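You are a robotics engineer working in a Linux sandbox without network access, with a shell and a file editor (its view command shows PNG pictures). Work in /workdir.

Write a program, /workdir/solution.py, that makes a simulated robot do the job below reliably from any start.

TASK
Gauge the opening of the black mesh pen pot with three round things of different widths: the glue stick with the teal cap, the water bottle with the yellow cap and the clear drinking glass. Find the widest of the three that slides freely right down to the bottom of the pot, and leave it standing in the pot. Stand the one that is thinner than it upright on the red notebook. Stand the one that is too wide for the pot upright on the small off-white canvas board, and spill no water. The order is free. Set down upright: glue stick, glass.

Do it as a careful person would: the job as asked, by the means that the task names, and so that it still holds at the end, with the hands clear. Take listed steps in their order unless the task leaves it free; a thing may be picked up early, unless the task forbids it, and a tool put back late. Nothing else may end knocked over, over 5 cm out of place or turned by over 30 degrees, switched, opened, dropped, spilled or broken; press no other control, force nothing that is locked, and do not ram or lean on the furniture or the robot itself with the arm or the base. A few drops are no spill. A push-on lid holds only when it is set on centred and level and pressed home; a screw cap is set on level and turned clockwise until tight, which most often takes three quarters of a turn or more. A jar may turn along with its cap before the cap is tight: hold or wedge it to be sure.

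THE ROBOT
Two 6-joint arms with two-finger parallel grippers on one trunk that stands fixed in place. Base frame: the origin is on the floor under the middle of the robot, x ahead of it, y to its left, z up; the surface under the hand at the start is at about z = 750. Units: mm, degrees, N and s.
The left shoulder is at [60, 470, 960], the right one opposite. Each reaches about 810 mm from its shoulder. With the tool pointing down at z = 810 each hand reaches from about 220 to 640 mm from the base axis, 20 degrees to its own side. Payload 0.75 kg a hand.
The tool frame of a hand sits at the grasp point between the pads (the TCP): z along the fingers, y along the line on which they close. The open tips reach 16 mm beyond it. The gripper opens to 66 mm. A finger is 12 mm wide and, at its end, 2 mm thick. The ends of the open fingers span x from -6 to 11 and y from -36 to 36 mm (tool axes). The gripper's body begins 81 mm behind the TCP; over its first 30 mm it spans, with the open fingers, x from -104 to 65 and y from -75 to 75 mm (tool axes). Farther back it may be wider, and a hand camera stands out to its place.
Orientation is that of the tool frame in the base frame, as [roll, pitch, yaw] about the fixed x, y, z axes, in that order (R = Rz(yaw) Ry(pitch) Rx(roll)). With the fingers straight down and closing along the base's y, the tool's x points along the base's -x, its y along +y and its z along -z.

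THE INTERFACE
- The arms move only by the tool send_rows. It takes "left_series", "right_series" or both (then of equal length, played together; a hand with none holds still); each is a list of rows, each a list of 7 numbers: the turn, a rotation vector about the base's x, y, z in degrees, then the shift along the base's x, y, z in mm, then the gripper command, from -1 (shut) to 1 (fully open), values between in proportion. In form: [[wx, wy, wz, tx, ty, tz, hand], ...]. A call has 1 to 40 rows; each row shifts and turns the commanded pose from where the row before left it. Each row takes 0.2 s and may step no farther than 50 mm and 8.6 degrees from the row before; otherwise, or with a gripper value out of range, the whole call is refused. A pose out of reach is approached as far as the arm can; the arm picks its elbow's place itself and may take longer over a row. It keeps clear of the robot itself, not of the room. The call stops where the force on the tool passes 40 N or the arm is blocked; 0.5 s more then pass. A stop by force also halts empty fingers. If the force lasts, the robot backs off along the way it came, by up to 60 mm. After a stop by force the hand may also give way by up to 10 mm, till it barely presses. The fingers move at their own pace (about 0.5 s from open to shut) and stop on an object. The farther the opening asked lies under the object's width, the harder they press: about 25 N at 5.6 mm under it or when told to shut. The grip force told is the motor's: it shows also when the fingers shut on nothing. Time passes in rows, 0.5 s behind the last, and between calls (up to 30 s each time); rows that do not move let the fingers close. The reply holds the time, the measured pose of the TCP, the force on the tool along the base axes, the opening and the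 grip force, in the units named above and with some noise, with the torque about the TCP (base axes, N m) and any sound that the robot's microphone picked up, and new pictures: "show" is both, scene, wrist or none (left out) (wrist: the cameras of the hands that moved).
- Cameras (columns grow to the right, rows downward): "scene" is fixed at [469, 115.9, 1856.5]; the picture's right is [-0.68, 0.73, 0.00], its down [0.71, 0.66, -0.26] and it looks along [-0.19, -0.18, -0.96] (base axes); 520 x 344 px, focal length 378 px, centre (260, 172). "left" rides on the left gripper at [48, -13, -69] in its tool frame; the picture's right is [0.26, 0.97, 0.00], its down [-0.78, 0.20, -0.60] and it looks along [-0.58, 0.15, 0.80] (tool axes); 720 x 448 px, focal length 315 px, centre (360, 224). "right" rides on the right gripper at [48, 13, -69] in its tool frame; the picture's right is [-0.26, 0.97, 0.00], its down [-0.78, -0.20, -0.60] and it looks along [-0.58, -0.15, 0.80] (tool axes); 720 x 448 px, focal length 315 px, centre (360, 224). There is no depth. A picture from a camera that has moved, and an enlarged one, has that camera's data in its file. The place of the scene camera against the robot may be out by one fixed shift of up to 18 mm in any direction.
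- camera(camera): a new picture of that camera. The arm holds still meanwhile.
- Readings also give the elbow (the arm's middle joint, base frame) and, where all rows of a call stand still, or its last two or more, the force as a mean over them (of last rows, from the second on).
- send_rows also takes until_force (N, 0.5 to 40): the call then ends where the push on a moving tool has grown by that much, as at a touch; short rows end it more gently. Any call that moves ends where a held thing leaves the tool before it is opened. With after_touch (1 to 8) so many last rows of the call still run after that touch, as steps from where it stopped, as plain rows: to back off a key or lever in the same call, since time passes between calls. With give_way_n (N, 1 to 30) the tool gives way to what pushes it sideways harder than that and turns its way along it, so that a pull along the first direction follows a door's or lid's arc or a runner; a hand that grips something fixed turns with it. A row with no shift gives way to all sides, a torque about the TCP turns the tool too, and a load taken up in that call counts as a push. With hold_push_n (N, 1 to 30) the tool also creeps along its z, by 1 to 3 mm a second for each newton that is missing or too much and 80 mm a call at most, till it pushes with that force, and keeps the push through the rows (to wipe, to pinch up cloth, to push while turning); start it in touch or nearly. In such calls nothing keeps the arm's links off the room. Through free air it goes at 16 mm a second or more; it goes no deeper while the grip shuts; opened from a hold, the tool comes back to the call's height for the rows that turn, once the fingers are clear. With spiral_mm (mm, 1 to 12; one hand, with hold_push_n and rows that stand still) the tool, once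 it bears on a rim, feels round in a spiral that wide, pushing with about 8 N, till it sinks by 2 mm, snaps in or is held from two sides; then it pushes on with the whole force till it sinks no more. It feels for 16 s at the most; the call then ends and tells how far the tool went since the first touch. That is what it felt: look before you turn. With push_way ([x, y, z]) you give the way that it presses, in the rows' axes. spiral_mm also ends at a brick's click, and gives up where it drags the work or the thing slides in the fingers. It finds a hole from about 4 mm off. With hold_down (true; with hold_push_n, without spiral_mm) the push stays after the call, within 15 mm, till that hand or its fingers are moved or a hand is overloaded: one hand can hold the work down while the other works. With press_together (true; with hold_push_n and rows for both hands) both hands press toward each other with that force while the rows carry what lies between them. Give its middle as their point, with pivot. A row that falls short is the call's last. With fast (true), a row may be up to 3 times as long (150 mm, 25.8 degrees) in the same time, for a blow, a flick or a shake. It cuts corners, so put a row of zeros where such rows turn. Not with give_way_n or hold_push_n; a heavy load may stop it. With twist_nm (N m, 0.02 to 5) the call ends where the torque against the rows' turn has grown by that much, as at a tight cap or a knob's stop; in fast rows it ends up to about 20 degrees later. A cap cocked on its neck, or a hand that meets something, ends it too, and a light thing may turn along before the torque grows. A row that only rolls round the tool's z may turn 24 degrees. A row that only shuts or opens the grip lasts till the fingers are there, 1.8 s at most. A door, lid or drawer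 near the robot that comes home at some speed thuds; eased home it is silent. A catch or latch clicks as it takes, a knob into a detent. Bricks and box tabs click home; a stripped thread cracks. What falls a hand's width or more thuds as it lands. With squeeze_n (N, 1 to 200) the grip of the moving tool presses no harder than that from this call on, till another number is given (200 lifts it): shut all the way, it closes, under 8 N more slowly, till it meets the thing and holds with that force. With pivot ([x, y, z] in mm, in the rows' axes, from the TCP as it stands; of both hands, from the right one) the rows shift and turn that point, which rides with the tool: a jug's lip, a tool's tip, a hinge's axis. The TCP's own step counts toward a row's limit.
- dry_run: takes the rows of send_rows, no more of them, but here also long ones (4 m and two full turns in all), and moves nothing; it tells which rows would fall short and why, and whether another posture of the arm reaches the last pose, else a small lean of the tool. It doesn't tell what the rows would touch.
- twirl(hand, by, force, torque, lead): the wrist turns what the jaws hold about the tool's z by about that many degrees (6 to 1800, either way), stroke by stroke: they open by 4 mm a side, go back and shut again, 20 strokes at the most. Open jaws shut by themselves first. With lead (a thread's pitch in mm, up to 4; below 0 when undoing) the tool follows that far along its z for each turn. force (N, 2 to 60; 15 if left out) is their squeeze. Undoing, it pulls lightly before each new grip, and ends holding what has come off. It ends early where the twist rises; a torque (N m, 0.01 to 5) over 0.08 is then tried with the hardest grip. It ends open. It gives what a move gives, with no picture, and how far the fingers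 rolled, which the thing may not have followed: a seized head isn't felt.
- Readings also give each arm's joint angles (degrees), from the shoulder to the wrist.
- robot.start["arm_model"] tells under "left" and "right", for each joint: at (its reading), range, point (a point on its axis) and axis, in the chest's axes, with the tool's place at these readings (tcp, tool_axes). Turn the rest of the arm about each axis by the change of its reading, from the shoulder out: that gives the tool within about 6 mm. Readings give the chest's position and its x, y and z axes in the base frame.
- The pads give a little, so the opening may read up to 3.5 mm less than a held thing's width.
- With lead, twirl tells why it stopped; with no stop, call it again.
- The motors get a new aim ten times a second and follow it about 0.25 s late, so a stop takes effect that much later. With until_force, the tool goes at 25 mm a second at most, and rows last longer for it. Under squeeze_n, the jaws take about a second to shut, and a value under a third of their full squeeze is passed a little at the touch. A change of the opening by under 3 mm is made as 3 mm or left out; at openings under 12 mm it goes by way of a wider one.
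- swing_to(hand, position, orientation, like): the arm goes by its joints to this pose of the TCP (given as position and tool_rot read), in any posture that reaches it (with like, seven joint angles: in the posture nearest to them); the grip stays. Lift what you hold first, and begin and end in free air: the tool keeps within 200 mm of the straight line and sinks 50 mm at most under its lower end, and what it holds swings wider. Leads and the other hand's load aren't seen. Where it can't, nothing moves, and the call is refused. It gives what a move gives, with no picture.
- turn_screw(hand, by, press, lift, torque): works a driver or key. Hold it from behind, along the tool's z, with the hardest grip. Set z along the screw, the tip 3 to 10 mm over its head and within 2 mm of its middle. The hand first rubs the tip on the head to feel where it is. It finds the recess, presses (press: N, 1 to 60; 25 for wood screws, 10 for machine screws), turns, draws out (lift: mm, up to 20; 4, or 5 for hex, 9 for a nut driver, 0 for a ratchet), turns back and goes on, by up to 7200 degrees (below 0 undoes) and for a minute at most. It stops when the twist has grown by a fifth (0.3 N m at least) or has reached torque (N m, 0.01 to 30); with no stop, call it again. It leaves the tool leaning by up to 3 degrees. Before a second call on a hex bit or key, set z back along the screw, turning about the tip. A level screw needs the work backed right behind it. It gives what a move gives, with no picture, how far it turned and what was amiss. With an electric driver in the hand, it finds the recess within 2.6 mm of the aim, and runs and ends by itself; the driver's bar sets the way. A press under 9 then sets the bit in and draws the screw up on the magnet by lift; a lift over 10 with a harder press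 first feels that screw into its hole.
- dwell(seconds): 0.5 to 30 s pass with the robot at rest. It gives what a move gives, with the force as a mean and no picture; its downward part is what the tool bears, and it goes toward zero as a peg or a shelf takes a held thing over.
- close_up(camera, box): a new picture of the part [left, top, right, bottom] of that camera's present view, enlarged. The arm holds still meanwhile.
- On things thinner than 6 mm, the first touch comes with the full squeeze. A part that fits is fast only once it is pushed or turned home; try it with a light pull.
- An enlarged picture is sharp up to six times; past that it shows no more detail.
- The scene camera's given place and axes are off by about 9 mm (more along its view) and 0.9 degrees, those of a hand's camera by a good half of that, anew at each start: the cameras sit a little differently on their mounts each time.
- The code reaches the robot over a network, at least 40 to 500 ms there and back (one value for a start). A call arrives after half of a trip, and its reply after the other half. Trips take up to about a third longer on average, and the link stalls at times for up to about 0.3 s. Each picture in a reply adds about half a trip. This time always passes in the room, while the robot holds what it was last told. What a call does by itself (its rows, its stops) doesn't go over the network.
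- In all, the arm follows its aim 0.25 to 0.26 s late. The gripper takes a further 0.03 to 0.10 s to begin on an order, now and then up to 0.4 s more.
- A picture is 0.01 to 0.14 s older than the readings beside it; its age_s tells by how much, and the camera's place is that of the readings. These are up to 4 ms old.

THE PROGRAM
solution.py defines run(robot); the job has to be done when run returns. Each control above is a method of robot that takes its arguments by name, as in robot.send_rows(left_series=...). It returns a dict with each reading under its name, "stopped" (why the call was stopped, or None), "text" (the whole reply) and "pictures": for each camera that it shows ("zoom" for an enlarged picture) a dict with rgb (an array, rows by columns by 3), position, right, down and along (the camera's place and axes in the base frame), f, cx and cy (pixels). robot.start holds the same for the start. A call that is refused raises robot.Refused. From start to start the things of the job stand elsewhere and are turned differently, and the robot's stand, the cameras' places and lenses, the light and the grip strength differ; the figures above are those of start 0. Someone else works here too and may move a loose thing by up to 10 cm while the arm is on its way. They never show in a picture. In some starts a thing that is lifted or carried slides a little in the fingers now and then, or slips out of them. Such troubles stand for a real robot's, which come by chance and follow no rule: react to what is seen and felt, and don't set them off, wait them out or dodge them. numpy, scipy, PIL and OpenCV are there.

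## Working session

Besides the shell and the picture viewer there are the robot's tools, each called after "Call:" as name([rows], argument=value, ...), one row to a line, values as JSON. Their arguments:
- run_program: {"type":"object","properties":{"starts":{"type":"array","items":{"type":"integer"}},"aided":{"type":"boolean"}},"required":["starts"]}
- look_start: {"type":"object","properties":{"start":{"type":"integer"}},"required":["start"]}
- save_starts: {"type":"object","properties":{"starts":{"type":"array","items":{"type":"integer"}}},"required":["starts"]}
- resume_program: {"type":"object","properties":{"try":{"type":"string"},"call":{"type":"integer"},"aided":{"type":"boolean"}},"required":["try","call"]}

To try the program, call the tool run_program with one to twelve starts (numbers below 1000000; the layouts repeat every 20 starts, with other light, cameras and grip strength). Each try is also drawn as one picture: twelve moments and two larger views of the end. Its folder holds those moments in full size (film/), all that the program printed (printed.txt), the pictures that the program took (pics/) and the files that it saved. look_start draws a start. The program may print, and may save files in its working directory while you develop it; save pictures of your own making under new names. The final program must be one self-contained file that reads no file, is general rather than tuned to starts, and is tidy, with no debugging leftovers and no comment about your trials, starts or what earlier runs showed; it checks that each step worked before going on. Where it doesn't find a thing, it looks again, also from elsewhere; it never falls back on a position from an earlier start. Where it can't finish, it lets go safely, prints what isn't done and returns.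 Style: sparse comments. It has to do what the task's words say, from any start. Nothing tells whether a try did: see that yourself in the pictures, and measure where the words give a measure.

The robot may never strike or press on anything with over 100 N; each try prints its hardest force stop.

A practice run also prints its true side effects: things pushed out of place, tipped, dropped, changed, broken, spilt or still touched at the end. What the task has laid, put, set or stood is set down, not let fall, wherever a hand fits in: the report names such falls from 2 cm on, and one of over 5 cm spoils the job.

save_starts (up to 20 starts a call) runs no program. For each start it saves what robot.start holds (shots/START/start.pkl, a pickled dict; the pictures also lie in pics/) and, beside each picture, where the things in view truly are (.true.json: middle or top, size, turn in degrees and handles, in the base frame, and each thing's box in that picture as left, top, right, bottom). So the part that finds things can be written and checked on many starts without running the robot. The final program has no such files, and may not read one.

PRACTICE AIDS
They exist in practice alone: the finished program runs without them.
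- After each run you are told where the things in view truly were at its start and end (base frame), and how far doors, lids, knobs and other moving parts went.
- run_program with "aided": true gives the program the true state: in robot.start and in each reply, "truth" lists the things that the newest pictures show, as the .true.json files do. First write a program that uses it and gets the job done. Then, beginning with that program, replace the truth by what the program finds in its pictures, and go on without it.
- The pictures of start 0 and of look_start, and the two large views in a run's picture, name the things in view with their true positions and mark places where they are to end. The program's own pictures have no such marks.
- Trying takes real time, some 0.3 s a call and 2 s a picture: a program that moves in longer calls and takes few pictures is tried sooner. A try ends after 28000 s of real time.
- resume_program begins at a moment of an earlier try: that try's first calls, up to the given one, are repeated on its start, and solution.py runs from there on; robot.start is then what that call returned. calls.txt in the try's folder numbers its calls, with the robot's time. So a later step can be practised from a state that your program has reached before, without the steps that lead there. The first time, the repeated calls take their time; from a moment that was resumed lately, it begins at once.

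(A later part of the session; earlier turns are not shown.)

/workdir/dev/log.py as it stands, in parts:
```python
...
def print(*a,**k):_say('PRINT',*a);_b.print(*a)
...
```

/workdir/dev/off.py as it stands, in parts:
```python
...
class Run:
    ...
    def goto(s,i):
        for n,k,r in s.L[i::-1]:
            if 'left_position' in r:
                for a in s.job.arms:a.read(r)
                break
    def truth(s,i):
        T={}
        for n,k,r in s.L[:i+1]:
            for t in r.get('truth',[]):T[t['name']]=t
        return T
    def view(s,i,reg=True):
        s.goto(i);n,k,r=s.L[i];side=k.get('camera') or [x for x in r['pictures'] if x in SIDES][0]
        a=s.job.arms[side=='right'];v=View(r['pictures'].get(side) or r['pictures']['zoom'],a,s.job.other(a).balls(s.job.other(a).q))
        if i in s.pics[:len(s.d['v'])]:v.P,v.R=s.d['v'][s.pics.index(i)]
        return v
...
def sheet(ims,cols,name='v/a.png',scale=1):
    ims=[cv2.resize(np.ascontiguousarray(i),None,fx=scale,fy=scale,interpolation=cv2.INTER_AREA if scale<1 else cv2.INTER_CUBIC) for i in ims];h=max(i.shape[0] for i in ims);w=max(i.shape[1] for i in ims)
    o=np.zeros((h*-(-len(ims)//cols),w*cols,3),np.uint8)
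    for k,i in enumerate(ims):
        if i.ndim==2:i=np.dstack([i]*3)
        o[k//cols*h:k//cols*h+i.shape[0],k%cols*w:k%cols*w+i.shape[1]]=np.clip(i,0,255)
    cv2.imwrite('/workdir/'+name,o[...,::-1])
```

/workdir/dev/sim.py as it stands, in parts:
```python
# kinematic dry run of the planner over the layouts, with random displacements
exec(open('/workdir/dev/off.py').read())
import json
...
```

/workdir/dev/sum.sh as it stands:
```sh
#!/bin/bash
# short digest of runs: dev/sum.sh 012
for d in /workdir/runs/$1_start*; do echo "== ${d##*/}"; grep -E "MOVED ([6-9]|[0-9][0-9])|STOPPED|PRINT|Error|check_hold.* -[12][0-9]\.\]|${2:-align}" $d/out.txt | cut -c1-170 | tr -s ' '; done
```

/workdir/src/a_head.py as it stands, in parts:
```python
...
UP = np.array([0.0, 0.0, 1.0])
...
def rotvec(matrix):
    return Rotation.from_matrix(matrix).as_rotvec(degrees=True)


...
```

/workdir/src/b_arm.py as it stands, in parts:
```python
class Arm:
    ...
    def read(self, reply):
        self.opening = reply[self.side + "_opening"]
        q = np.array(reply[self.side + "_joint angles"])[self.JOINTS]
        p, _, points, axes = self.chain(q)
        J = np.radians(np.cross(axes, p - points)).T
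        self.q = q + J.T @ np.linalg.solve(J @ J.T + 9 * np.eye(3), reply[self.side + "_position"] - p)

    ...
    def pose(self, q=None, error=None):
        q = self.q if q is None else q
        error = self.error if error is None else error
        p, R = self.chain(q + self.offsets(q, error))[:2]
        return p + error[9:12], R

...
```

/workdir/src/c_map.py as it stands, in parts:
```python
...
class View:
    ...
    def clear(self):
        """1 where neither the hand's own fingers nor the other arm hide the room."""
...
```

Call:
run_program(starts=[15,101,102,104,105,106], aided=true)

```text
start 15: the program ran to its end; ended at 560 s after 253 calls; force stops 0; side effects: none; picture: runs/016_start15/film.png
truly, at the start (base frame, mm): glue stick middle [529.0, 125.0, 798.0], turned 124.0 degrees; notebook middle [441.0, 451.0, 756.0], turned 122.0 degrees; water bottle middle [425.0, -25.0, 856.0], turned -64.0 degrees; pen pot middle [371.0, 106.0, 799.0], turned -70.0 degrees; brush water glass middle [377.0, -164.0, 796.0], turned 104.0 degrees; small canvas board middle [459.0, -337.0, 751.0], turned 61.0 degrees; lid middle [425.0, -25.0, 960.0], turned -64.0 degrees; clear ruler middle [665.0, -21.0, 764.0], turned 92.0 degrees; white eraser middle [630.0, -255.0, 756.0], turned -65.0 degrees; short yellow pencil middle [676.0, -1.0, 768.0], turned 71.0 degrees
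truly, at the end (base frame, mm): glue stick middle [440.0, 450.0, 811.0], turned 162.0 degrees; notebook middle [441.0, 451.0, 756.0], turned 122.0 degrees; water bottle middle [373.0, 104.0, 860.0], turned -53.0 degrees; pen pot middle [372.0, 105.0, 799.0], turned -70.0 degrees; brush water glass middle [458.0, -337.0, 799.0], turned 75.0 degrees; small canvas board middle [459.0, -337.0, 751.0], turned 61.0 degrees; lid middle [373.0, 104.0, 964.0], turned -53.0 degrees; art brush middle [615.0, 400.0, 755.0], turned -91.0 degrees; green soft lead pencil middle [595.0, -400.0, 754.0], turned 86.0 degrees; white eraser middle [630.0, -255.0, 756.0], turned -65.0 degrees; art brush middle [655.0, 400.0, 755.0], turned -88.0 degrees
truly, parts that move: watercolour box lid turns from 0 (shut) to 115 (open) degrees: 115 at the start, 115 to 115 on the way, 115 at the end; shavings drawer slides from 0 (shut) to 50 (open) mm: 0 at the start, 0 to 0 on the way, 0 at the end; lamp shade turns from -50 (shut) to 50 (open) degrees: -0 at the start, -0 to -0 on the way, -0 at the end; right table drawer slides from 0 (shut) to 320 (open) mm: 0 at the start, 0 to 0 on the way, 0 at the end

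start 101: the program ran to its end; ended at 591 s after 301 calls; force stops 0; side effects: none; picture: runs/016_start101/film.png
truly, at the start (base frame, mm): glue stick middle [402.0, 141.0, 798.0], turned 16.0 degrees; notebook middle [462.0, 358.0, 756.0], turned -114.0 degrees; water bottle middle [388.0, -14.0, 856.0], turned -161.0 degrees; pen pot middle [512.0, 24.0, 799.0], turned -110.0 degrees; brush water glass middle [511.0, -241.0, 796.0], turned -130.0 degrees; small canvas board middle [463.0, -389.0, 751.0], turned -100.0 degrees; lid middle [388.0, -14.0, 960.0], turned -161.0 degrees
truly, at the end (base frame, mm): glue stick middle [464.0, 354.0, 811.0], turned 44.0 degrees; notebook middle [462.0, 358.0, 756.0], turned -114.0 degrees; water bottle middle [509.0, 16.0, 860.0], turned -152.0 degrees; pen pot middle [510.0, 19.0, 799.0], turned -112.0 degrees; brush water glass middle [461.0, -390.0, 799.0], turned -147.0 degrees; small canvas board middle [463.0, -389.0, 751.0], turned -100.0 degrees; lid middle [509.0, 16.0, 964.0], turned -152.0 degrees; art brush middle [615.0, 350.0, 755.0], turned -91.0 degrees; white eraser middle [630.0, -305.0, 756.0], turned -65.0 degrees; green soft lead pencil middle [595.0, -450.0, 754.0], turned 86.0 degrees; art brush middle [655.0, 350.0, 755.0], turned -88.0 degrees
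truly, parts that move: lamp shade turns from -50 (shut) to 50 (open) degrees: -0 at the start, -0 to -0 on the way, -0 at the end; watercolour box lid turns from 0 (shut) to 115 (open) degrees: 115 at the start, 115 to 115 on the way, 115 at the end; lamp arm turns from -25 (shut) to 45 (open) degrees: -0 at the start, -0 to -0 on the way, -0 at the end
Looking again: the glass is not where it was

start 102: the program ran to its end; ended at 725 s after 381 calls; force stops 0; side effects: none; picture: runs/016_start102/film.png
truly, at the start (base frame, mm): glue stick middle [447.0, 200.0, 798.0], turned -134.0 degrees; notebook middle [321.0, 336.0, 756.0], turned -175.0 degrees; water bottle middle [458.0, -67.0, 856.0], turned -80.0 degrees; pen pot middle [417.0, 100.0, 799.0], turned -104.0 degrees; brush water glass middle [443.0, -162.0, 796.0], turned -176.0 degrees; small canvas board middle [367.0, -397.0, 751.0], turned 71.0 degrees; lid middle [458.0, -67.0, 960.0], turned -80.0 degrees; clear ruler middle [615.0, -21.0, 764.0], turned 92.0 degrees; white eraser middle [580.0, -255.0, 756.0], turned -65.0 degrees; short yellow pencil middle [626.0, -1.0, 768.0], turned 71.0 degrees; drawing of the hut middle [655.0, 0.0, 763.0], its own corners [[760.0, -149.0, 763.0], [760.0, 148.0, 763.0], [550.0, 148.0, 763.0], [550.0, -149.0, 763.0]], 100% lying open; green writing pad middle [660.0, -2.0, 761.0], turned 93.0 degrees; blue lap board middle [668.0, -1.0, 755.0], turned 91.0 degrees; lamp shade middle [684.0, 42.0, 1272.0], turned to -0.0 degrees (shut -50.0, open 50.0); art brush middle [565.0, 400.0, 755.0], turned -91.0 degrees
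truly, at the end (base frame, mm): glue stick middle [320.0, 333.0, 811.0], turned -125.0 degrees; notebook middle [322.0, 335.0, 756.0], turned -175.0 degrees; water bottle middle [417.0, 100.0, 860.0], turned -67.0 degrees; pen pot middle [417.0, 100.0, 799.0], turned -104.0 degrees; brush water glass middle [368.0, -396.0, 799.0], turned 160.0 degrees; small canvas board middle [367.0, -397.0, 751.0], turned 71.0 degrees; lid middle [417.0, 100.0, 964.0], turned -67.0 degrees; green soft lead pencil middle [545.0, -400.0, 754.0], turned 86.0 degrees; art brush middle [565.0, 400.0, 755.0], turned -91.0 degrees; white eraser middle [580.0, -255.0, 756.0], turned -65.0 degrees; art brush middle [605.0, 400.0, 755.0], turned -88.0 degrees
truly, parts that move: lamp shade turns from -50 (shut) to 50 (open) degrees: -0 at the start, -0 to -0 on the way, -0 at the end; left table drawer slides from 0 (shut) to 320 (open) mm: 0 at the start, 0 to 0 on the way, 0 at the end; watercolour box lid turns from 0 (shut) to 115 (open) degrees: 115 at the start, 115 to 115 on the way, 115 at the end; lamp arm turns from -25 (shut) to 45 (open) degrees: -0 at the start, -0 to -0 on the way, -0 at the end; right table drawer slides from 0 (shut) to 320 (open) mm: 0 at the start, 0 to 0 on the way, 0 at the end; shavings drawer slides from 0 (shut) to 50 (open) mm: 0 at the start, 0 to 0 on the way, 0 at the end
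Looking again: the glass has slipped out

start 104: the program ran to its end; ended at 778 s after 354 calls; force stops 0; side effects: none; picture: runs/016_start104/film.png
truly, at the start (base frame, mm): glue stick middle [426.0, 145.0, 798.0], turned 65.0 degrees; notebook middle [415.0, 431.0, 756.0], turned -108.0 degrees; water bottle middle [353.0, -39.0, 856.0], turned 76.0 degrees; pen pot middle [484.0, 11.0, 799.0], turned 95.0 degrees; brush water glass middle [417.0, -158.0, 796.0], turned -77.0 degrees; small canvas board middle [355.0, -354.0, 751.0], turned 9.0 degrees; lid middle [353.0, -39.0, 960.0], turned 76.0 degrees; white eraser middle [580.0, -255.0, 756.0], turned -65.0 degrees; clear ruler middle [615.0, -21.0, 764.0], turned 92.0 degrees; short yellow pencil middle [626.0, -1.0, 768.0], turned 71.0 degrees; green soft lead pencil middle [545.0, -400.0, 754.0], turned 86.0 degrees
truly, at the end (base frame, mm): glue stick middle [420.0, 427.0, 811.0], turned 99.0 degrees; notebook middle [415.0, 431.0, 756.0], turned -108.0 degrees; water bottle middle [507.0, 22.0, 860.0], turned 101.0 degrees; pen pot middle [504.0, 22.0, 799.0], turned 101.0 degrees; brush water glass middle [350.0, -353.0, 799.0], turned -100.0 degrees; small canvas board middle [355.0, -354.0, 751.0], turned 9.0 degrees; lid middle [507.0, 22.0, 964.0], turned 101.0 degrees; art brush middle [565.0, 400.0, 755.0], turned -91.0 degrees; green soft lead pencil middle [545.0, -400.0, 754.0], turned 86.0 degrees; art brush middle [605.0, 400.0, 755.0], turned -88.0 degrees; white eraser middle [580.0, -255.0, 756.0], turned -65.0 degrees
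truly, parts that move: watercolour box lid turns from 0 (shut) to 115 (open) degrees: 115 at the start, 115 to 115 on the way, 115 at the end; lamp shade turns from -50 (shut) to 50 (open) degrees: -0 at the start, -0 to -0 on the way, -0 at the end; shavings drawer slides from 0 (shut) to 50 (open) mm: 0 at the start, 0 to 0 on the way, 0 at the end; lamp switch slides from 0 (shut) to 3 (open) mm: -0 at the start, -0 to -0 on the way, -0 at the end; lamp arm turns from -25 (shut) to 45 (open) degrees: -0 at the start, -0 to -0 on the way, -0 at the end
Looking again: the pen pot is not where it was
Looking again: the pen pot is not where it was

start 105: the program ran to its end; ended at 3101 s after 1626 calls; force stops 0; side effects: none; picture: runs/016_start105/film.png
truly, at the start (base frame, mm): glue stick middle [480.0, 115.0, 798.0], turned -143.0 degrees; notebook middle [411.0, 309.0, 756.0], turned 33.0 degrees; water bottle middle [506.0, -165.0, 856.0], turned 49.0 degrees; pen pot middle [484.0, -3.0, 799.0], turned 170.0 degrees; brush water glass middle [393.0, -133.0, 796.0], turned 127.0 degrees; small canvas board middle [475.0, -334.0, 751.0], turned -6.0 degrees; lid middle [506.0, -165.0, 960.0], turned 49.0 degrees; white eraser middle [630.0, -355.0, 756.0], turned -65.0 degrees; clear ruler middle [665.0, -121.0, 764.0], turned 92.0 degrees; short yellow pencil middle [676.0, -101.0, 768.0], turned 71.0 degrees; drawing of the hut middle [705.0, -100.0, 763.0], its own corners [[810.0, -248.0, 763.0], [810.0, 49.0, 763.0], [600.0, 48.0, 763.0], [600.0, -249.0, 763.0]], 100% lying open; green soft lead pencil middle [595.0, -500.0, 754.0], turned 86.0 degrees; green writing pad middle [710.0, -102.0, 761.0], turned 93.0 degrees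; art brush middle [615.0, 300.0, 755.0], turned -91.0 degrees; blue lap board middle [718.0, -101.0, 755.0], turned 91.0 degrees; lamp shade middle [734.0, -58.0, 1272.0], turned to -0.0 degrees (shut -50.0, open 50.0)
truly, at the end (base frame, mm): glue stick middle [473.0, 352.0, 811.0], turned -120.0 degrees; notebook middle [471.0, 352.0, 756.0], turned 33.0 degrees; water bottle middle [482.0, -2.0, 860.0], turned 63.0 degrees; pen pot middle [484.0, -3.0, 799.0], turned 170.0 degrees; brush water glass middle [476.0, -336.0, 799.0], turned 103.0 degrees; small canvas board middle [475.0, -334.0, 751.0], turned -6.0 degrees; lid middle [482.0, -2.0, 964.0], turned 63.0 degrees; art brush middle [615.0, 300.0, 755.0], turned -91.0 degrees; white eraser middle [630.0, -355.0, 756.0], turned -65.0 degrees; art brush middle [655.0, 300.0, 755.0], turned -88.0 degrees; green soft lead pencil middle [595.0, -500.0, 754.0], turned 86.0 degrees
truly, parts that move: lamp shade turns from -50 (shut) to 50 (open) degrees: -0 at the start, -0 to -0 on the way, -0 at the end; watercolour box lid turns from 0 (shut) to 115 (open) degrees: 115 at the start, 115 to 115 on the way, 115 at the end
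Looking again: the pen pot is not where it was
Looking again: the glue stick does not come to rest in its place
Looking again: the notebook has been moved out of sight
Looking again: the glue stick does not come to rest in its place
Looking again: the glue stick does not come to rest in its place
Looking again: the glue stick does not come to rest in its place
Looking again: the glue stick does not come to rest in its place
Looking again: the glue stick does not come to rest in its place

start 106: the program ran to its end; ended at 479 s after 241 calls; force stops 0; side effects: none; picture: runs/016_start106/film.png
truly, at the start (base frame, mm): glue stick middle [314.0, 208.0, 798.0], turned -47.0 degrees; notebook middle [318.0, 358.0, 756.0], turned -82.0 degrees; water bottle middle [354.0, -47.0, 856.0], turned -104.0 degrees; pen pot middle [415.0, 109.0, 799.0], turned -25.0 degrees; brush water glass middle [253.0, -44.0, 796.0], turned 162.0 degrees; small canvas board middle [391.0, -251.0, 751.0], turned -120.0 degrees; lid middle [354.0, -47.0, 960.0], turned -104.0 degrees; art brush middle [515.0, 400.0, 755.0], turned -91.0 degrees; art brush middle [555.0, 400.0, 755.0], turned -88.0 degrees; clear ruler middle [565.0, -21.0, 764.0], turned 92.0 degrees; short yellow pencil middle [576.0, -1.0, 768.0], turned 71.0 degrees; white eraser middle [530.0, -255.0, 756.0], turned -65.0 degrees; drawing of the hut middle [605.0, 0.0, 763.0], its own corners [[710.0, -149.0, 763.0], [710.0, 148.0, 763.0], [500.0, 148.0, 763.0], [500.0, -149.0, 763.0]], 100% lying open; green writing pad middle [610.0, -2.0, 761.0], turned 93.0 degrees
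truly, at the end (base frame, mm): glue stick middle [324.0, 352.0, 811.0], turned -22.0 degrees; notebook middle [318.0, 358.0, 756.0], turned -82.0 degrees; water bottle middle [424.0, 109.0, 860.0], turned -91.0 degrees; pen pot middle [420.0, 110.0, 799.0], turned -26.0 degrees; brush water glass middle [390.0, -250.0, 799.0], turned 126.0 degrees; small canvas board middle [391.0, -251.0, 751.0], turned -120.0 degrees; lid middle [424.0, 109.0, 964.0], turned -91.0 degrees; art brush middle [515.0, 400.0, 755.0], turned -91.0 degrees; green soft lead pencil middle [495.0, -400.0, 754.0], turned 86.0 degrees; art brush middle [555.0, 400.0, 755.0], turned -88.0 degrees; white eraser middle [530.0, -255.0, 756.0], turned -65.0 degrees; even-sided set square middle [633.0, -436.0, 751.0], turned -86.0 degrees; protractor middle [636.0, -303.0, 751.0], turned -98.0 degrees; watercolour box middle [655.0, 385.0, 757.0], turned -90.0 degrees; long set square middle [549.0, -566.0, 751.0], turned -86.0 degrees; watercolour box lid middle [730.0, 385.0, 813.0], turned to 115.0 degrees (shut 0.0, open 115.0)
truly, parts that move: watercolour box lid turns from 0 (shut) to 115 (open) degrees: 115 at the start, 115 to 115 on the way, 115 at the end; lamp switch slides from 0 (shut) to 3 (open) mm: -0 at the start, -0 to -0 on the way, -0 at the end; lamp shade turns from -50 (shut) to 50 (open) degrees: -0 at the start, -0 to -0 on the way, -0 at the end; lamp arm turns from -25 (shut) to 45 (open) degrees: -0 at the start, -0 to -0 on the way, -0 at the end
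```

```bash
cd /workdir; dev/sum.sh 016 "align|relocate"; cat /tmp/a.txt /tmp/b.txt
```

```text
== 016_start101
 88 c33 PRINT Looking again: the glass is not where it was
 188 c86 check_hold right -> False o 3.4 foot [ 455.5 -390.9 778.6] [ 2. 1. -10.]0.17
 326 c163 relocate left (glass) -> 
 466 c236 align left -> [6.1 1.9 0. ] 3.0/0.81 -2.5/0.49 1.5/0.58 1.5/0.65 true [10. 7.]
 488 c249 align left -> [14.9 -1.8 0. ] 1.5/0.83 -1.0/0.43 -0.5/0.68 -14.5/0.61 true [17. 2.]
== 016_start102
 130 c60 relocate left (water bottle pen pot) -> 
 171 c83 relocate left (water bottle) -> 
 211 c109 relocate left (water bottle glass) -> 
 323 c168 check_hold right -> True o 4.0 foot [ 439.4 -171.8 753.7] [ 1. 2. -13.]0.28
 325 c170 PRINT Looking again: the glass has slipped out
 420 c216 check_hold right -> True o 3.6 foot [ 444.2 -172.3 755. ] [ 2. 2. -12.]0.27
 422 c218 check_hold right -> False o 3.6 foot [ 444.4 -171.9 775.9] [ 2. 2. -10.]0.29
 431 c224 check_hold right -> False o 3.6 foot [ 405.5 -286. 780.4] [ 2. 2. -12.]0.28
 439 c230 check_hold right -> False o 3.4 foot [ 364.1 -403.2 778.2] [ 2. 1. -11.]0.29
 586 c306 align right -> [-4.6 -6. 0. ] 0.5/0.63 -5.5/0.61 -0.5/0.61 -7.5/0.54 true [-4. -7.]
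 601 c316 align right -> [-5.3 -5.7 0. ] 0.0/0.63 -7.0/0.53 0.5/0.63 -6.0/0.61 true [-3. -6.]
 616 c327 align right -> [-2.6 -1.9 0. ] -0.5/0.57 -3.5/0.69 0.0/0.63 -2.5/0.53 true [-2. -3.]
== 016_start104
 95 c33 PRINT Looking again: the pen pot is not where it was
 226 c92 relocate left (glass canvas board) -> 
 359 c159 check_hold right -> True o 3.9 foot [ 422.8 -150.3 756.6] [ 2. 1. -12.]0.24
 361 c161 check_hold right -> False o 3.9 foot [ 425.2 -150.6 776.3] [ 2. 2. -12.]0.24
 366 c164 check_hold right -> False o 3.9 foot [ 406.6 -199.5 779.7] [ 2. 2. -12.]0.25
 370 c167 check_hold right -> False o 3.9 foot [ 392.6 -247.6 780.3] [ 2. 2. -11.]0.26
 375 c170 check_hold right -> False o 3.9 foot [ 376.1 -297.2 779.1] [ 1. 0. -12.]0.28
 379 c173 check_hold right -> False o 3.9 foot [ 358.5 -346.5 777.8] [ 2. 0. -11.]0.28
 498 c228 PRINT Looking again: the pen pot is not where it was
 638 c288 align left -> [-0.4 -2.3 0. ] 4.0/0.78 4.0/0.52 1.0/0.66 -1.0/0.64 true [-2. -2.]
 660 c301 align left -> [ 0.5 -10.4 0. ] -0.5/0.61 -10.5/0.67 -0.5/0.79 -3.0/0.41 true [ -2. -12.]
 696 c319 ~ pot [501 23 750 0] MOVED 20
== 016_start105
 94 c33 PRINT Looking again: the pen pot is not where it was
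 351 c159 relocate left (glass) -> 
 385 c178 relocate left (glass) -> 
 428 c201 relocate left (glass canvas board) -> 
 473 c228 relocate left (glass canvas board) -> 
 517 c254 relocate left (glass canvas board) -> 
 562 c281 relocate left (glass) -> 
 562 c281 PRINT Looking again: the glue stick does not come to rest in its place
 735 c367 relocate TROUBLE the notebook has been moved out of sight
 735 c367 PRINT Looking again: the notebook has been moved out of sight
 898 c440 align right -> [-0.5 -2.5 0. ] -1.0/0.62 -2.0/0.46 0.5/0.67 -2.0/0.50 true [ 2. -4.]
1067 c524 relocate left (water bottle) -> 
1109 c548 relocate left (glass canvas board) -> 
1152 c574 relocate left (glass canvas board) -> 
1195 c600 relocate left (glass canvas board) -> 
1240 c627 relocate left (glass) -> 
1286 c654 relocate left (water bottle glass canvas board) -> 
1286 c654 PRINT Looking again: the glue stick does not come to rest in its place
1445 c730 relocate left (glass) -> 
1479 c749 relocate left (glass) -> 
1523 c773 relocate left (glass) -> 
1568 c800 relocate left (glass canvas board) -> 
1600 c819 relocate left (glass) -> 
1645 c846 relocate left (glass canvas board) -> 
1645 c846 PRINT Looking again: the glue stick does not come to rest in its place
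1678 c860 ~ book [468 354 750 0] MOVED 73
1806 c925 relocate left (glass canvas board) -> 
1848 c948 relocate left (glass canvas board) -> 
1894 c975 relocate left (glass canvas board) -> 
1939 c1002 relocate left (water bottle glass canvas board) -> 
1984 c1029 relocate left (glass canvas board) -> 
2031 c1057 relocate left (glass canvas board) -> 
2031 c1057 PRINT Looking again: the glue stick does not come to rest in its place
2198 c1139 relocate left (water bottle) -> 
2239 c1163 relocate left (glass canvas board) -> 
2272 c1182 relocate left (glass) -> 
2317 c1209 relocate left (glass canvas board) -> 
2362 c1236 relocate left (glass canvas board) -> 
2407 c1263 relocate left (glass canvas board) -> 
2407 c1263 PRINT Looking again: the glue stick does not come to rest in its place
2570 c1342 relocate left (glass) -> 
2613 c1366 relocate left (glass canvas board) -> 
2656 c1392 relocate left (glass canvas board) -> 
2701 c1419 relocate left (glass canvas board) -> 
2747 c1446 relocate left (glass canvas board) -> 
2792 c1473 relocate left (glass) -> 
2792 c1473 PRINT Looking again: the glue stick does not come to rest in its place
2958 c1550 relocate left (water bottle) -> 
3006 c1577 relocate left (glass) -> 
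== 016_start106
 136 c56 align left -> [ 1.5 -1.5 0. ] -1.0/0.46 -2.5/0.70 -0.5/0.69 -2.5/0.64 true [ 1. -2.]
== 016_start15
 135 c54 relocate left (canvas board) -> 
 444 c202 align right -> [ 0.8 -1.3 0. ] -0.5/0.65 0.0/0.73 -2.0/0.63 -3.0/0.53 true [-1. -1.]
16 pot[495  67] glass/r35 ottle/l35 V60:248,248 [nothing that is left can be found and reached] [Not done: glue stick] least 25 travel/watch/water bottle hi 26 10s
```

```bash
cd /workdir && cat > dev/t14.py <<'E'
exec(open('/workdir/dev/off.py').read())
for path in sys.argv[1:]:
    r=Run(path);j=r.job;ev=r.d['ev'];A=[n for name,n,a in ev if name=='align'];print(path)
    for n in A:
        m=[k for name,k,a in ev if name=='lower' and k>n][0];side=[a for name,k,a in ev if name=='align'][0].strip('()');arm=j.arms[side=='right'];o=''
        for i in range(n,min(m,n+6)+1):
            r.goto(i);T=r.truth(i);c,l,p=(np.array(T[k]['centre']) for k in('water bottle','lid','pen pot'));P,R=arm.pose()
            if i==n:P0,R0,b0=P,R,2*c-l
            o+=' [%s m%s r%s]'%(np.r_[(2*c-l-p)[:2],c[2]-106-848].astype(int),(P-P0+(R-R0)@R0.T@(-200*UP))[:2].round().astype(int),rotvec(R@R0.T)[:2])
        print(' ',o.replace('  ',' ').replace('[ ','['))
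E
python3 dev/t14.py runs/016_start101 runs/016_start102 runs/016_start104; grep -n "lower\|carry" runs/016_start102/out.txt | tail -8 | cut -c1-140
```

```text
runs/016_start101
   [[-10 -7 24] m[0 0] r[0. 0.]] [[-7 -5 15] m[3 2] r[0.1 0.4]] [[-5 -3 3] m[5 4] r[0.3 0.1]] [[-4 -3 -5] m[7 4] r[-0.1 0.3]] [[-6 -4 -5] m[8 -1] r[-0.9 -0.5]]
   [[-17 -2 27] m[0 0] r[0. 0.]] [[-1 -4 22] m[15 -3] r[-0.4 -0.5]] [[-1 -3 11] m[16 -1] r[-0.3 -0.4]] [[-1 0 2] m[16 2] r[0.2 0. ]] [[-3 -3 -8] m[14 -2] r[-0.2 -0.2]] [[-3 -4 -18] m[13 -2] r[-0.1 0.2]] [[0 -3 -27] m[15 -2] r[-0.4 -0.1]]
runs/016_start102
   [[4 7 32] m[0 0] r[0. 0.]] [[-2 -2 14] m[-6 -8] r[-0.9 0.5]] [[0 0 13] m[-4 -5] r[0.8 -0.6]]
   [[3 6 41] m[0 0] r[0. 0.]] [[-5 -3 23] m[-9 -10] r[-1.4 1. ]] [[-4 1 25] m[-6 -4] r[0. -0.3]]
   [[2 3 34] m[0 0] r[0. 0.]] [[-1 -1 25] m[-3 -3] r[0.3 0.4]] [[-2 0 17] m[-4 -2] r[0.2 -0.1]] [[-2 -1 9] m[-4 -2] r[0.5 0. ]] [[-2 0 -4] m[-3 -2] r[0.2 0.1]] [[-2 -1 -13] m[-2 -2] r[0.1 0.1]] [[-1  0 -22] m[-4 -2] r[0.2 0.2]]
runs/016_start104
   [[2 2 28] m[0 0] r[0. 0.]] [[2 1 20] m[-1 -3] r[-0.  0.2]] [[0 3 7] m[-5 -1] r[0.2 0.6]] [[3 3 -4] m[-2 0] r[0.3 0.5]] [[5 4 -5] m[4 -3] r[-0.4 -0.8]]
   [[2 12 29] m[0 0] r[0. 0.]] [[3 0 23] m[1 -11] r[-0.6 -0.5]] [[1 1 13] m[-1 -11] r[-0.6 0. ]] [[2 2 3] m[0 -10] r[-0.1 -0. ]] [[3 3 -8] m[0 -9] r[0.1 -0. ]] [[3  1 -17] m[1 -9] r[-0.4 0.1]] [[4  1 -27] m[1 -11] r[-0.4 -0.3]]
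130: 458 c242  lower right [ 363. -404.  753.]  -> -12.9 
147: 559 c291  carry right [421.7  95.1 874. ]  (<bound method _trace.<locals>.g of <<run_path>.Job object at 0x7fb49936d2b0>>) -> False 
158: 576 c301  carry right [421.7  95.1 874. ]  (<bound method _trace.<locals>.g of <<run_path>.Job object at 0x7fb49936d2b0>>) -> True 
164: 590 c308  lower right [417.4  91.2 754. ]  -> 98.7 
169: 594 c312  carry right [421.   95.8 874. ]  (<bound method _trace.<locals>.g of <<run_path>.Job object at 0x7fb49936d2b0>>) -> True 
175: 605 c318  lower right [416.8  92.7 754. ]  -> 110.4 
180: 608 c322  carry right [420.5  96.  874. ]  (<bound method _trace.<locals>.g of <<run_path>.Job object at 0x7fb49936d2b0>>) -> True 
199: 650 c346  lower right [417.3  92.8 754. ]  -> -7.7 
```

```bash
cd /workdir && grep -h "disturbed" runs/016_start105/out.txt | head -14 | cut -c1-190 | tr -s ' '; grep -h "disturbed.*-> (\w" runs/016_start{101,102,104,15}/out.txt | cut -c1-190 | tr -s ' '
cat > dev/t15.py <<'E'
exec(open('/workdir/dev/off.py').read())
ims=[]
for x in sys.argv[1:]:
    s,n=x.split(':');r=Run('runs/'+s);n=int(n);v=r.view(n)
    m=[k for name,k,a in r.d['ev'] if name=='locate' and k<n][-1];m=[i for i in r.pics if i<=m+1 and r.L[i][1]['camera']==v.arm.side][-1];w=r.view(m)
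    ims+=[(w.rgb*(0.6+0.4*w.clear[...,None]))[::-1,::-1],(v.rgb*(0.6+0.4*v.clear[...,None]))[::-1,::-1],(128+600*(v.detail-w.detail))[::-1,::-1]];print(x,m,v.P-w.P,rotvec(v.R@w.R.T))
sheet(ims,3,scale=0.7)
E
```

```text
 94 c33 disturbed left glue stick -> (pen pot) ttle 0.40/9955 lass 0.13/5485 pot 0.70/3152 book 0.35/3625 oard 0.35/16550
 180 c69 disturbed right glass -> () tick 0.04/1463 ttle 0.08/5326 pot 0.08/4034 book 0.06/24141 oard 0.06/1593
 183 c72 disturbed right glass -> () tick 0.04/1481 ttle 0.10/5328 pot 0.09/4041 book 0.06/24141 oard 0.07/1350
 190 c77 disturbed right glass -> () tick 0.06/1478 ttle 0.15/5312 pot 0.15/4054 book 0.07/24203 oard 0.11/1087
 195 c80 disturbed right glass -> () tick 0.07/1490 ttle 0.17/5328 pot 0.18/4062 book 0.08/24277 oard 0.11/1001
 199 c83 disturbed right glass -> () tick 0.07/1489 ttle 0.19/5306 pot 0.22/4055 book 0.08/24330 oard 0.14/953
 203 c86 disturbed right glass -> () tick 0.08/1482 ttle 0.21/5324 pot 0.25/4037 book 0.09/24371 oard 0.16/995
 208 c89 disturbed right glass -> () tick 0.09/1487 ttle 0.24/3247 pot 0.30/4037 book 0.09/24371 oard 0.09/354
 218 c95 disturbed right glass -> () tick 0.11/1464 ttle 0.24/2985 pot 0.32/4080 book 0.11/24371 oard 0.21/233
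 309 c135 disturbed left glue stick -> () ttle 0.09/10002 lass 0.24/9681 pot 0.07/3062 book 0.05/3459 oard 0.23/16599
 312 c138 disturbed left glue stick -> () ttle 0.11/10031 lass 0.29/9720 pot 0.08/3124 book 0.06/2419 oard 0.27/16514
 320 c143 disturbed left glue stick -> () ttle 0.22/9961 lass 0.42/9647 pot 0.19/3110 book 0.14/2056 oard 0.37/16502
 324 c146 disturbed left glue stick -> (glass) ttle 0.31/9951 lass 0.50/9627 pot 0.29/3101 book 0.20/2348 oard 0.44/16369
 354 c162 disturbed left glue stick -> () ttle 0.10/10703 lass 0.19/10552 pot 0.10/3227 book 0.06/2418 oard 0.15/16473
 88 c33 disturbed left glue stick -> (glass pen pot canvas board) ttle 0.36/3877 lass 0.58/7049 pot 0.66/3772 book 0.37/1645 oard 0.68/11034
 301 c150 disturbed left glue stick -> (glass) ttle 0.21/3349 lass 0.53/6437 pot 0.39/3843 book 0.21/1916 oard 0.43/11038
 104 c47 disturbed left glue stick -> (water bottle pen pot) ttle 0.51/8183 lass 0.30/5487 pot 0.50/2160 book 0.39/3366 oard 0.33/7152
 145 c70 disturbed left glue stick -> (water bottle) ttle 0.51/8492 lass 0.41/6027 pot 0.33/2255 book 0.32/1599 oard 0.35/2362
 185 c96 disturbed left glue stick -> (water bottle glass) ttle 0.54/8474 lass 0.51/6002 pot 0.32/2230 book 0.25/1800 oard 0.35/2308
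 95 c33 disturbed left glue stick -> (pen pot) ttle 0.25/7451 lass 0.32/6081 pot 0.62/3791 book 0.33/732 oard 0.22/2894
 199 c79 disturbed left glue stick -> (glass canvas board) ttle 0.36/7514 lass 0.51/5581 pot 0.25/3902 book 0.35/448 oard 0.84/9205
 498 c228 disturbed left water bottle -> (pen pot) tick 0.28/445 lass 0.36/4838 pot 0.53/3903 book 0.26/1258 oard 0.38/9157
 107 c41 disturbed left glue stick -> (canvas board) ttle 0.33/6021 lass 0.21/5794 pot 0.46/3635 book 0.41/2127 oard 0.64/15746
```

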